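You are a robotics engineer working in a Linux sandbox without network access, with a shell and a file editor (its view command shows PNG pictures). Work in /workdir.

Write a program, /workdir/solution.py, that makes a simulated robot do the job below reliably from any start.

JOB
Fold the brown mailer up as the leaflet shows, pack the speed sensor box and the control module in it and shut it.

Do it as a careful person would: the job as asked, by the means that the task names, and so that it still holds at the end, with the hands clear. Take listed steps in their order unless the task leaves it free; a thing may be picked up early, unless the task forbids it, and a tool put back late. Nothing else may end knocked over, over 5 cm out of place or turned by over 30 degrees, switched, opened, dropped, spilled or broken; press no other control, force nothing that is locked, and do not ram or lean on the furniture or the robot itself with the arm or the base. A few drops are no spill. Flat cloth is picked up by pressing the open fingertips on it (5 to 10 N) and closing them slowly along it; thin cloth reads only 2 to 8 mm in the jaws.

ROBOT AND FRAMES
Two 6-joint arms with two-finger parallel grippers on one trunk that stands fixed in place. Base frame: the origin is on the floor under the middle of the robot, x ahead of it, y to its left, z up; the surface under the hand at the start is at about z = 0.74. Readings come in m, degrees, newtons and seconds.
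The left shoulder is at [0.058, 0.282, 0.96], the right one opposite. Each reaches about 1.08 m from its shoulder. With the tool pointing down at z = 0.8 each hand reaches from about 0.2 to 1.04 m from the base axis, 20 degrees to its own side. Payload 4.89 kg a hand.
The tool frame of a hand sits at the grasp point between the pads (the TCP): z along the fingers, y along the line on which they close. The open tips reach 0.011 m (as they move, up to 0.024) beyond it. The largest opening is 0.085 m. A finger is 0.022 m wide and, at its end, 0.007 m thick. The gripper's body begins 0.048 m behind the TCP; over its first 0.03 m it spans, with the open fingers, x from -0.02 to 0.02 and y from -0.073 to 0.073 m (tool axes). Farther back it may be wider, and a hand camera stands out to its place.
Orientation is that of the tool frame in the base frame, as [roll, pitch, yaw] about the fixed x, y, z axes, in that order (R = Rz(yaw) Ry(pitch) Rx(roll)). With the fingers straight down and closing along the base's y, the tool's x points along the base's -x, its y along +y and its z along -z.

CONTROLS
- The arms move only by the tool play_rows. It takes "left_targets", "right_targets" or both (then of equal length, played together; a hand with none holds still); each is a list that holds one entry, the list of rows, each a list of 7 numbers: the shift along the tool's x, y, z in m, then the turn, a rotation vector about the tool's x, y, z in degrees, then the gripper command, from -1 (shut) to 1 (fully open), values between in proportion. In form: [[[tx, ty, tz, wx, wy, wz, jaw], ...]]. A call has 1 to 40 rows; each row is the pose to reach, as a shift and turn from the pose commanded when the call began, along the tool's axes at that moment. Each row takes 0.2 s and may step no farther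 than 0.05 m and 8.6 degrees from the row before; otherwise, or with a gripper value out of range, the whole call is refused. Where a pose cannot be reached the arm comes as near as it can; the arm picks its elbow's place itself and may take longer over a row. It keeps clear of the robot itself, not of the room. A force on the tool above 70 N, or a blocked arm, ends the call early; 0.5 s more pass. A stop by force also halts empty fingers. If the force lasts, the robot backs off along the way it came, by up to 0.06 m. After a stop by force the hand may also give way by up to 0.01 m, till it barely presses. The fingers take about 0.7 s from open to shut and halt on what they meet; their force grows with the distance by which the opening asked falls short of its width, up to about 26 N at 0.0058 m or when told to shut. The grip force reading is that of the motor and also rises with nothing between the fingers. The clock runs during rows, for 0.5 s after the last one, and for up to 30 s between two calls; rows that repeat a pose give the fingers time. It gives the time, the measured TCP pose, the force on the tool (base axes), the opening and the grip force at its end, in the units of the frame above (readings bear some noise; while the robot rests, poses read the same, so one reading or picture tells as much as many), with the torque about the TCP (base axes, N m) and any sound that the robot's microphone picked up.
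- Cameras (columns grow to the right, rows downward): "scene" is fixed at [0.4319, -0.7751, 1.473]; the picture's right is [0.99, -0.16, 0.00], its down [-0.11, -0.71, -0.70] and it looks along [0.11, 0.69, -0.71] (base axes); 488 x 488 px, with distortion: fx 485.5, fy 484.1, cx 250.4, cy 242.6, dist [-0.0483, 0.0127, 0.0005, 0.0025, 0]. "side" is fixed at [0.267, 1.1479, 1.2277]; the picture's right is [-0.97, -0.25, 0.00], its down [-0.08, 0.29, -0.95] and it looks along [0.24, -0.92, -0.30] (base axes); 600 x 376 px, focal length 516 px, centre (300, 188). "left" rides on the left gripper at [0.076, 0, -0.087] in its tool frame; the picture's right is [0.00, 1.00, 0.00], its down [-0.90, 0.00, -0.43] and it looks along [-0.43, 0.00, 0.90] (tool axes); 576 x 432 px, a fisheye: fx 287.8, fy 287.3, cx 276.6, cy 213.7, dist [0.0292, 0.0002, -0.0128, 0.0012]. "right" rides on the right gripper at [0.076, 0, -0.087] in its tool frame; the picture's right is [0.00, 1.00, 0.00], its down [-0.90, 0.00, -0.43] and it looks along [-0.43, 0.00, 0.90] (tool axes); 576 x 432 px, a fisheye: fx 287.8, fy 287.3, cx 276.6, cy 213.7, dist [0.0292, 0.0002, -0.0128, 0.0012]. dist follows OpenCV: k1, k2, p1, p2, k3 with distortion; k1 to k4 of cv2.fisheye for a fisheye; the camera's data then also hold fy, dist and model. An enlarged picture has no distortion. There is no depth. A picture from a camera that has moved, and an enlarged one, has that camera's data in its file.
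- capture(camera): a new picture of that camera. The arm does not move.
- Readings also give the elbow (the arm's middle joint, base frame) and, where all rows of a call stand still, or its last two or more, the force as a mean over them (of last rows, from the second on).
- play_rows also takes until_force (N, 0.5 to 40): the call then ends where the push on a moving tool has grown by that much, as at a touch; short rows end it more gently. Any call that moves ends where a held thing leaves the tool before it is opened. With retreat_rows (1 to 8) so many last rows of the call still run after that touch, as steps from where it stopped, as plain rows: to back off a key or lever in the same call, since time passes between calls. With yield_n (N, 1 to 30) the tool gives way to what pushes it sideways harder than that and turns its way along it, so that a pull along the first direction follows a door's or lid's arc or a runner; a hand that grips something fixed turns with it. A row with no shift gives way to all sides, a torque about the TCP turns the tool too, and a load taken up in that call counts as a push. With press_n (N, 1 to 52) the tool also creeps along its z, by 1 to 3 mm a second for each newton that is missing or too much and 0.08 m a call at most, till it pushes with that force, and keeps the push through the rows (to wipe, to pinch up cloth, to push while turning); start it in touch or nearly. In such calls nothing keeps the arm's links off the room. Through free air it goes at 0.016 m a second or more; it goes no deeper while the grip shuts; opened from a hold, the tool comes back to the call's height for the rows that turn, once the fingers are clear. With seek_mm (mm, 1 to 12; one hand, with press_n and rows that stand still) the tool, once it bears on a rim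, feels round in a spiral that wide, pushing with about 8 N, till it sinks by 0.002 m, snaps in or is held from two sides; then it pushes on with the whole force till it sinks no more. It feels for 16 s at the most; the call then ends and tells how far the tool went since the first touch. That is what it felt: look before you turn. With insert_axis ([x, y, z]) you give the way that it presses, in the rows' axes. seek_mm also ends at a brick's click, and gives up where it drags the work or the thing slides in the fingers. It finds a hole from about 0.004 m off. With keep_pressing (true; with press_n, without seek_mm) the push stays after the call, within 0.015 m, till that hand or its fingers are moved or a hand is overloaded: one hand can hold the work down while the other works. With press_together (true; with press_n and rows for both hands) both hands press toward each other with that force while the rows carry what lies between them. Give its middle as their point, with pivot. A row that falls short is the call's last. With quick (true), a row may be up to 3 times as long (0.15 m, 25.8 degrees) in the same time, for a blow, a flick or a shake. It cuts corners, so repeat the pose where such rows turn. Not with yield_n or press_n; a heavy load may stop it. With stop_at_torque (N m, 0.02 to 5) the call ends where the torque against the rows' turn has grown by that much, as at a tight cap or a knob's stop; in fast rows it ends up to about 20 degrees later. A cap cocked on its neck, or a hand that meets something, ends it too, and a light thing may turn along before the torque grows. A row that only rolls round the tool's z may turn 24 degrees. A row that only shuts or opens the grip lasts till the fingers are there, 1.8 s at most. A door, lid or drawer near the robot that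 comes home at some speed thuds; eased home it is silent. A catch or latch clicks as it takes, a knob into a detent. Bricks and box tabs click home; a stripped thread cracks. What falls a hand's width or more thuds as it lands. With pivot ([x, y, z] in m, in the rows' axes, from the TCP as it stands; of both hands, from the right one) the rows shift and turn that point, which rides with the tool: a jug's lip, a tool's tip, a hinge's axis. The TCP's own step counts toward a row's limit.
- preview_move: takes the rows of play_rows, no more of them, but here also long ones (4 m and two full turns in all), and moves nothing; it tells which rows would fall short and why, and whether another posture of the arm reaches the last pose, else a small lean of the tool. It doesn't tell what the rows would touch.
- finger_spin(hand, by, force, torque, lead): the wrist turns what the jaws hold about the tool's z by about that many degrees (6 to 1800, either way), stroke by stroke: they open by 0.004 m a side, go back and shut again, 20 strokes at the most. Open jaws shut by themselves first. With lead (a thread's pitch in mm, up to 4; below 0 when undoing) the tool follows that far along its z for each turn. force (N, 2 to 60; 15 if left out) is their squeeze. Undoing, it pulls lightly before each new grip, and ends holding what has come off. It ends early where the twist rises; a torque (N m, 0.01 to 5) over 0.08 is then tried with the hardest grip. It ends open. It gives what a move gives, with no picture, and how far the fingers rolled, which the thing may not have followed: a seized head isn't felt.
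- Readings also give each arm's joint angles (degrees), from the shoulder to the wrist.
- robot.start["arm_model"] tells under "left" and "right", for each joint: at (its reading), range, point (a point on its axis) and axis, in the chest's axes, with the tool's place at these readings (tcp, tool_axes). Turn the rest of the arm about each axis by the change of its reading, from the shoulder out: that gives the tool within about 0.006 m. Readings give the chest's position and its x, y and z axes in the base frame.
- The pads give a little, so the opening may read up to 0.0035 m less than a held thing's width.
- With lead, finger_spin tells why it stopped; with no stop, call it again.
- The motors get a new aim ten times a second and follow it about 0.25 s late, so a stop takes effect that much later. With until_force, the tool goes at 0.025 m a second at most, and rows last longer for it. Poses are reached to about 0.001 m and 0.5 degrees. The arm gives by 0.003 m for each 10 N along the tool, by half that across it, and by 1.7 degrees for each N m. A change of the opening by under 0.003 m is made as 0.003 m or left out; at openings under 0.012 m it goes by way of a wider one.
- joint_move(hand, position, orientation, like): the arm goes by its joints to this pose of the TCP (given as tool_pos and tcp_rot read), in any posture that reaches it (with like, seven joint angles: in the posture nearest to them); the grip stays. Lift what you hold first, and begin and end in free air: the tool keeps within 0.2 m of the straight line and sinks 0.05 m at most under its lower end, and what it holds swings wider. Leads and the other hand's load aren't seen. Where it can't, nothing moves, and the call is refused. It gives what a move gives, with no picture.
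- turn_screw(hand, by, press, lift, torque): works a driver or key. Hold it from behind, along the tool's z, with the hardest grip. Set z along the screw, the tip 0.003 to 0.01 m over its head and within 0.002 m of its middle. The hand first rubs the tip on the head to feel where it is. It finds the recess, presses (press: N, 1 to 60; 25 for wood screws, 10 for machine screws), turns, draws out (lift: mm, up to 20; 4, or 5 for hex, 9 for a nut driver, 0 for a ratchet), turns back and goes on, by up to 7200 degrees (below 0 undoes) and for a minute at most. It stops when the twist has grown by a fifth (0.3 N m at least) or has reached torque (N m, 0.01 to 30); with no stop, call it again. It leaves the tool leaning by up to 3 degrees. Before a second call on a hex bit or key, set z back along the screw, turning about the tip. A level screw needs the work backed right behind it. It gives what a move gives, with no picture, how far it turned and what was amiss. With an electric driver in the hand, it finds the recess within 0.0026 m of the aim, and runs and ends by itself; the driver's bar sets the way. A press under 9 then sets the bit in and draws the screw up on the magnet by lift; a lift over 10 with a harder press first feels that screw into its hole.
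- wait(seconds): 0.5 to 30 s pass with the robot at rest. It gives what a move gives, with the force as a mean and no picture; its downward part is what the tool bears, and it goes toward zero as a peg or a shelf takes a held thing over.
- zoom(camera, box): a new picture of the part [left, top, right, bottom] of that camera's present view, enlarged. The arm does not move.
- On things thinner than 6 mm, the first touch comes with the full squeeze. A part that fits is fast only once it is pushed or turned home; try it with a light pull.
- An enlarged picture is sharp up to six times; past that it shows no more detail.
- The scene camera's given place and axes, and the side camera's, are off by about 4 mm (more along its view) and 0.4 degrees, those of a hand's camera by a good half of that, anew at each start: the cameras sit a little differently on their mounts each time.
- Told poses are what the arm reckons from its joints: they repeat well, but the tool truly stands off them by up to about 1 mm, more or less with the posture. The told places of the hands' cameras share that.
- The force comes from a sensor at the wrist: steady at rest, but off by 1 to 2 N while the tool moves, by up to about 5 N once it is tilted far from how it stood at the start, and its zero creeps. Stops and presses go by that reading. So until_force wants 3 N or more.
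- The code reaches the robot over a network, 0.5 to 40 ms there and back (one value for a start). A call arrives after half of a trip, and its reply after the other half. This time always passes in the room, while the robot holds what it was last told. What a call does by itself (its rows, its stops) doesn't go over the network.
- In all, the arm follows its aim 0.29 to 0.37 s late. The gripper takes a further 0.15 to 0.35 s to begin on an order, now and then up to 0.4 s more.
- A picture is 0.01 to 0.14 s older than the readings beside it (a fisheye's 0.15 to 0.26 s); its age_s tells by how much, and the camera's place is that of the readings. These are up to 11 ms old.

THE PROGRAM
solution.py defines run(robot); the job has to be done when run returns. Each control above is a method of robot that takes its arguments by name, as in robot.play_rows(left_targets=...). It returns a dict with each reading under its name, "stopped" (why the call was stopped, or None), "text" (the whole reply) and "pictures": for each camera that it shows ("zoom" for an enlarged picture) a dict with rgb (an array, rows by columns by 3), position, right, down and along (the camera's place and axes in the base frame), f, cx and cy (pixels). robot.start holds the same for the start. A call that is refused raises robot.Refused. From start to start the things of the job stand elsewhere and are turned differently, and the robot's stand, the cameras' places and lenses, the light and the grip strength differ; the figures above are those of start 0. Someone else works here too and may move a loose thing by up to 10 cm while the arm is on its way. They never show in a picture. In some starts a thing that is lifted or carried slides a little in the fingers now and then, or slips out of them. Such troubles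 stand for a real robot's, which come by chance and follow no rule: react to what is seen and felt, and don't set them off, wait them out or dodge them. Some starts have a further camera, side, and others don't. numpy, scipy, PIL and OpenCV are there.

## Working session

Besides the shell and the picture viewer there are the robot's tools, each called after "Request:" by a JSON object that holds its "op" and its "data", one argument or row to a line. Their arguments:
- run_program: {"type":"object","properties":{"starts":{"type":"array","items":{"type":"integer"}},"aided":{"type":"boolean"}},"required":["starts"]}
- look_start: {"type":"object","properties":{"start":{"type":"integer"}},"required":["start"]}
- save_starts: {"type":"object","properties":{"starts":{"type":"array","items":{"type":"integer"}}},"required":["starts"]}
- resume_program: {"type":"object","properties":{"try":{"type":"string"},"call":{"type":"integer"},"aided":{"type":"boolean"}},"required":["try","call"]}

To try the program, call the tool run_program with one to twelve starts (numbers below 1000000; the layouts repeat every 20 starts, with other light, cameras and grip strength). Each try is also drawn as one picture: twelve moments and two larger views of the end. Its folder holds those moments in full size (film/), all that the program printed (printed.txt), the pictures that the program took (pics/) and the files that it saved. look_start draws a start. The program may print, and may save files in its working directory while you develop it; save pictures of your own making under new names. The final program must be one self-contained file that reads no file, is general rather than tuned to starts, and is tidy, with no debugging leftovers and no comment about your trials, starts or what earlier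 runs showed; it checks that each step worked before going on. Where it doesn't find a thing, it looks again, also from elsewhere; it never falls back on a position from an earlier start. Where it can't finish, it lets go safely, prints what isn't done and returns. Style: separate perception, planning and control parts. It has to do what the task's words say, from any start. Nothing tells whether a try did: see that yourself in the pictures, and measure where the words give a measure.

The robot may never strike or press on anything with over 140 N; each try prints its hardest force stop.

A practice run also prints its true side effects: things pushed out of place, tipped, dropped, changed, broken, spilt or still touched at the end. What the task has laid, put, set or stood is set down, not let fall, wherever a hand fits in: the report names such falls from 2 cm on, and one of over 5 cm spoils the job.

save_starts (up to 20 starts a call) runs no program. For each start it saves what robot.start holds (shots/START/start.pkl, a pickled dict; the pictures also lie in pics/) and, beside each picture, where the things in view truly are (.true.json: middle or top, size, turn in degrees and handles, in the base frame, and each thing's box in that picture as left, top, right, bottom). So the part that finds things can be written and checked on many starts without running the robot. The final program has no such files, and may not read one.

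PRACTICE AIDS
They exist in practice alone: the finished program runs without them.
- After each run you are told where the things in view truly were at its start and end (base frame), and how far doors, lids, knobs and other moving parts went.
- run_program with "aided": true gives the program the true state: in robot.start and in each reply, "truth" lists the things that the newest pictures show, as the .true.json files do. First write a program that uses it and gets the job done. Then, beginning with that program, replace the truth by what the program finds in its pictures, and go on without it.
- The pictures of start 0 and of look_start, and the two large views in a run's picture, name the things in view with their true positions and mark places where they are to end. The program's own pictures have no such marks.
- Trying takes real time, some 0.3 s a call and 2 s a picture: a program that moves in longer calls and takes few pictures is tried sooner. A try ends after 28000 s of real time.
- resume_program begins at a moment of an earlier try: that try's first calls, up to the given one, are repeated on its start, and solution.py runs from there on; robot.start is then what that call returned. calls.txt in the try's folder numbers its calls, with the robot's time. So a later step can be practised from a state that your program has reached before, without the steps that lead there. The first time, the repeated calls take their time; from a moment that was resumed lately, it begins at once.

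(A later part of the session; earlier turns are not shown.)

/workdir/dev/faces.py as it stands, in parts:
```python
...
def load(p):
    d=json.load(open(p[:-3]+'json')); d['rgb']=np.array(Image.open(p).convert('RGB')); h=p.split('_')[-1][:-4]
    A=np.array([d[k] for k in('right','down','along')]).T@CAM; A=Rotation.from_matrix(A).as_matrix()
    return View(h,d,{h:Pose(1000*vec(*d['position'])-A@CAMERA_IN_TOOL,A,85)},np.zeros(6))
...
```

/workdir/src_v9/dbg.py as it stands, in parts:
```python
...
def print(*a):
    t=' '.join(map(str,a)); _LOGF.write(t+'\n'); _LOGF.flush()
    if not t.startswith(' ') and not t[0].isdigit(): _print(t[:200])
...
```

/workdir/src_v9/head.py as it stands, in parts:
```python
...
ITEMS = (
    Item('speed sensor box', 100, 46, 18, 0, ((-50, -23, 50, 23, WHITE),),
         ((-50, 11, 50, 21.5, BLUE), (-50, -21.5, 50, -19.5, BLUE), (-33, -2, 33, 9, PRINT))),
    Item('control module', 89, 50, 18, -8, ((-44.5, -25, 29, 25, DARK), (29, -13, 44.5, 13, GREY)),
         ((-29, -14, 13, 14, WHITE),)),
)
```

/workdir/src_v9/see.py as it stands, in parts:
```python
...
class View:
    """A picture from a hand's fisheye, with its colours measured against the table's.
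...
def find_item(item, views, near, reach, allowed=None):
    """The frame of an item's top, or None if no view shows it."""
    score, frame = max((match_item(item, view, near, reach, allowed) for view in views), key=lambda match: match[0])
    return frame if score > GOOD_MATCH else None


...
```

View /workdir/v/end86.png

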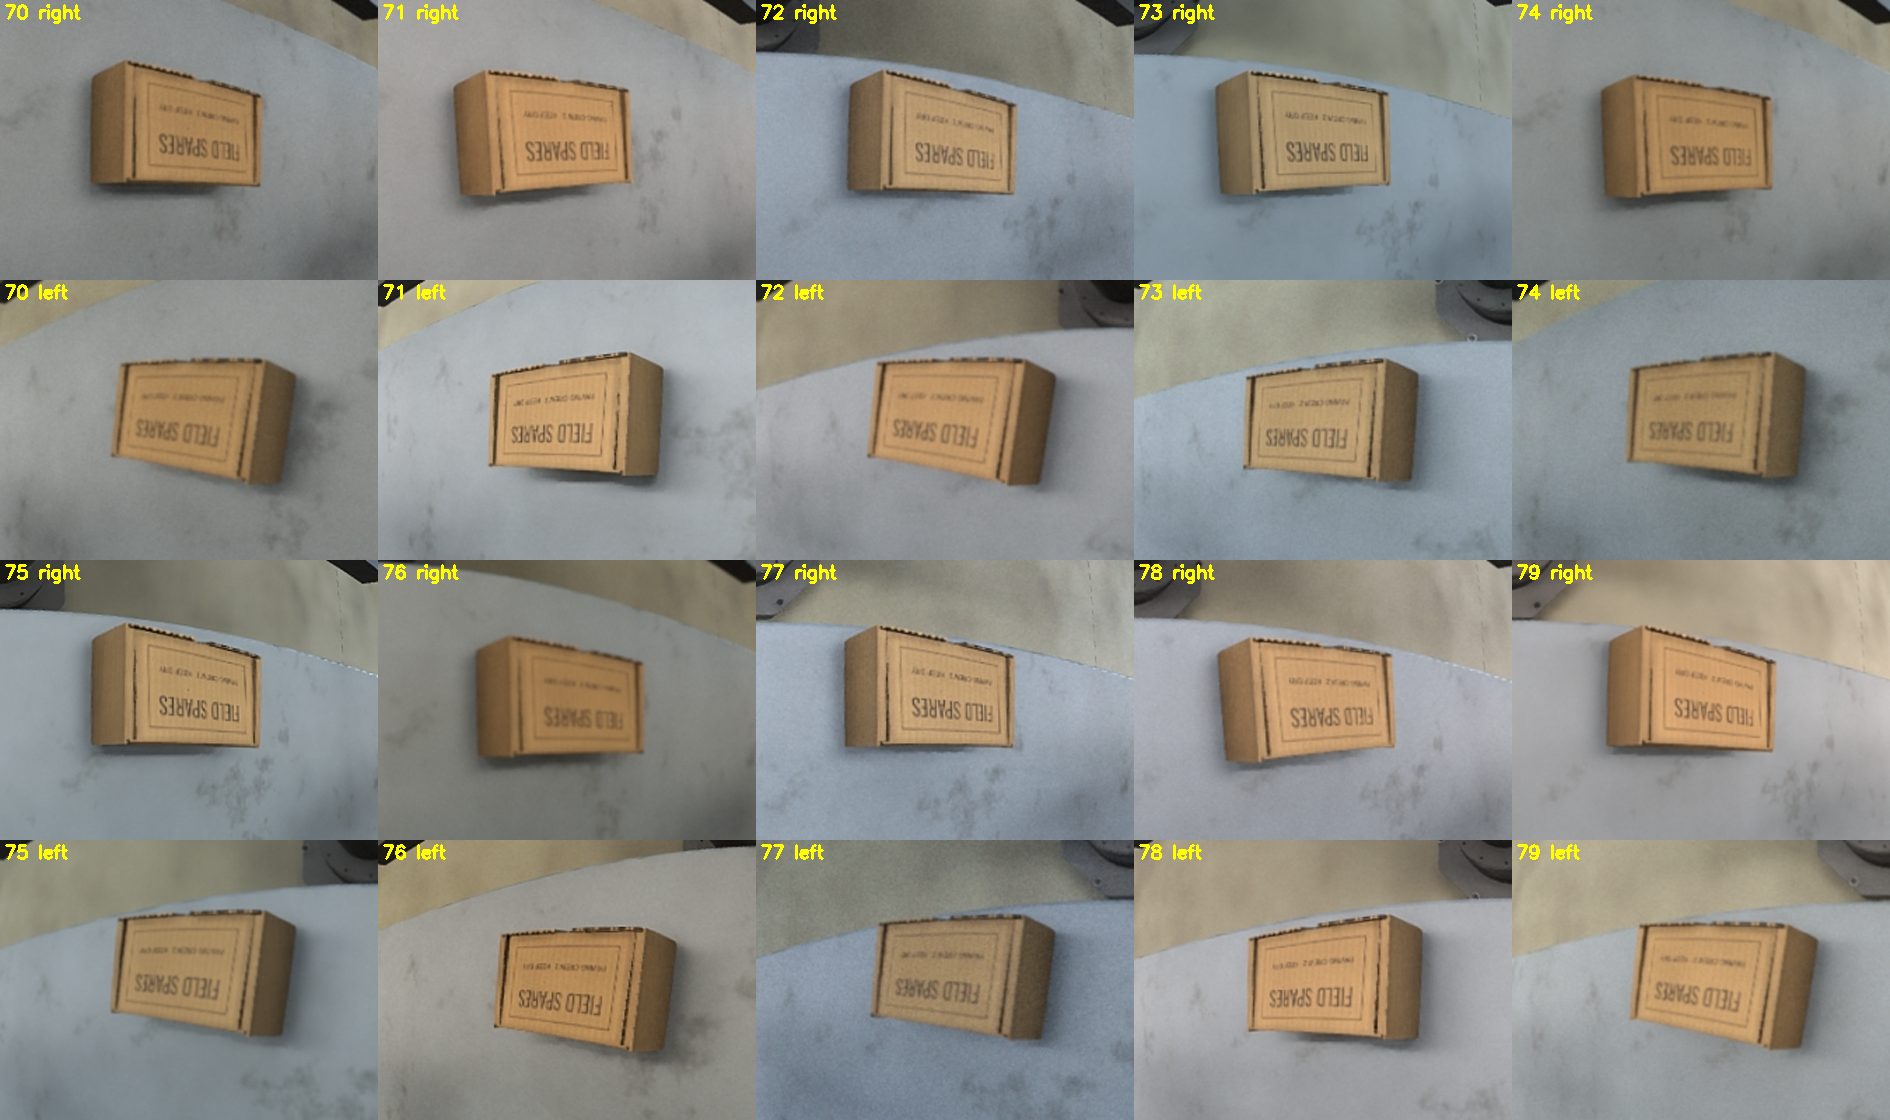

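```bash
cd /workdir && cat > dev/regrip.py <<'EOF'
import glob,json,sys,cv2,numpy as np
sys.path.insert(0,'/workdir'); import solution as S
for s in (70,72,74,77):
    print('start',s)
    for f in sorted(glob.glob(f'runs/086_start{s}/pics/*.json')):
        hand=f[:-5].split('_')[-1]
        if hand not in S.HANDS or '/000_' in f: continue
        d=json.load(open(f)); p=np.array(d['position']); along=np.array(d['along'])
        if not (p[2]<0.99 and along[2]<-0.88 and abs(p[1])>0.12): continue
        d['rgb']=cv2.imread(f[:-5]+'.png')[...,::-1]
        d.setdefault('f',d.get('fx'))
        v=S.View(hand,d,{},np.zeros(6)); item=S.ITEMS[hand=='right']
        near=1000*(p+along*(p[2]-.758)/-along[2]); fr=S.find_item(item,[v],near,140)
        print('  ',f.split('/')[-1],item.name,None if fr is None else (fr.origin[:2].round().tolist(),round(float(fr.yaw))))
EOF
python3 dev/regrip.py
```

```text
start 70
   009_left.json speed sensor box ([449.0, 228.0], -75)
   020_left.json speed sensor box ([398.0, 384.0], -75)
   024_right.json control module ([395.0, -282.0], -38)
   035_right.json control module ([401.0, -385.0], -39)
   345_left.json speed sensor box ([399.0, 384.0], -75)
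   363_right.json control module ([401.0, -385.0], -37)
   377_right.json control module ([336.0, -390.0], -36)
   379_right.json control module ([335.0, -390.0], -36)
start 72
   009_left.json speed sensor box ([521.0, 305.0], -62)
   020_left.json speed sensor box ([577.0, 384.0], -62)
   024_right.json control module ([436.0, -239.0], 98)
   035_right.json control module ([500.0, -385.0], 97)
   346_left.json speed sensor box ([577.0, 383.0], -62)
   364_right.json control module ([500.0, -385.0], 98)
   379_right.json control module ([574.0, -362.0], 95)
   381_right.json control module ([576.0, -362.0], 95)
start 74
   009_left.json speed sensor box ([437.0, 326.0], 142)
   020_left.json speed sensor box ([556.0, 385.0], 142)
   024_right.json control module ([492.0, -260.0], 49)
   037_right.json control module ([566.0, -300.0], -134)
   040_right.json control module ([568.0, -301.0], 46)
   051_right.json control module ([404.0, -384.0], 46)
   361_left.json speed sensor box ([555.0, 385.0], 142)
   378_right.json control module ([405.0, -383.0], 47)
start 77
   009_left.json speed sensor box ([667.0, 231.0], -57)
   020_left.json speed sensor box ([599.0, 384.0], -57)
   358_left.json speed sensor box ([599.0, 384.0], -57)
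   377_left.json speed sensor box ([532.0, 194.0], -90)
   394_right.json control module ([644.0, -451.0], 168)
   408_right.json control module ([628.0, -506.0], 170)
   410_right.json control module ([627.0, -507.0], 169)
```

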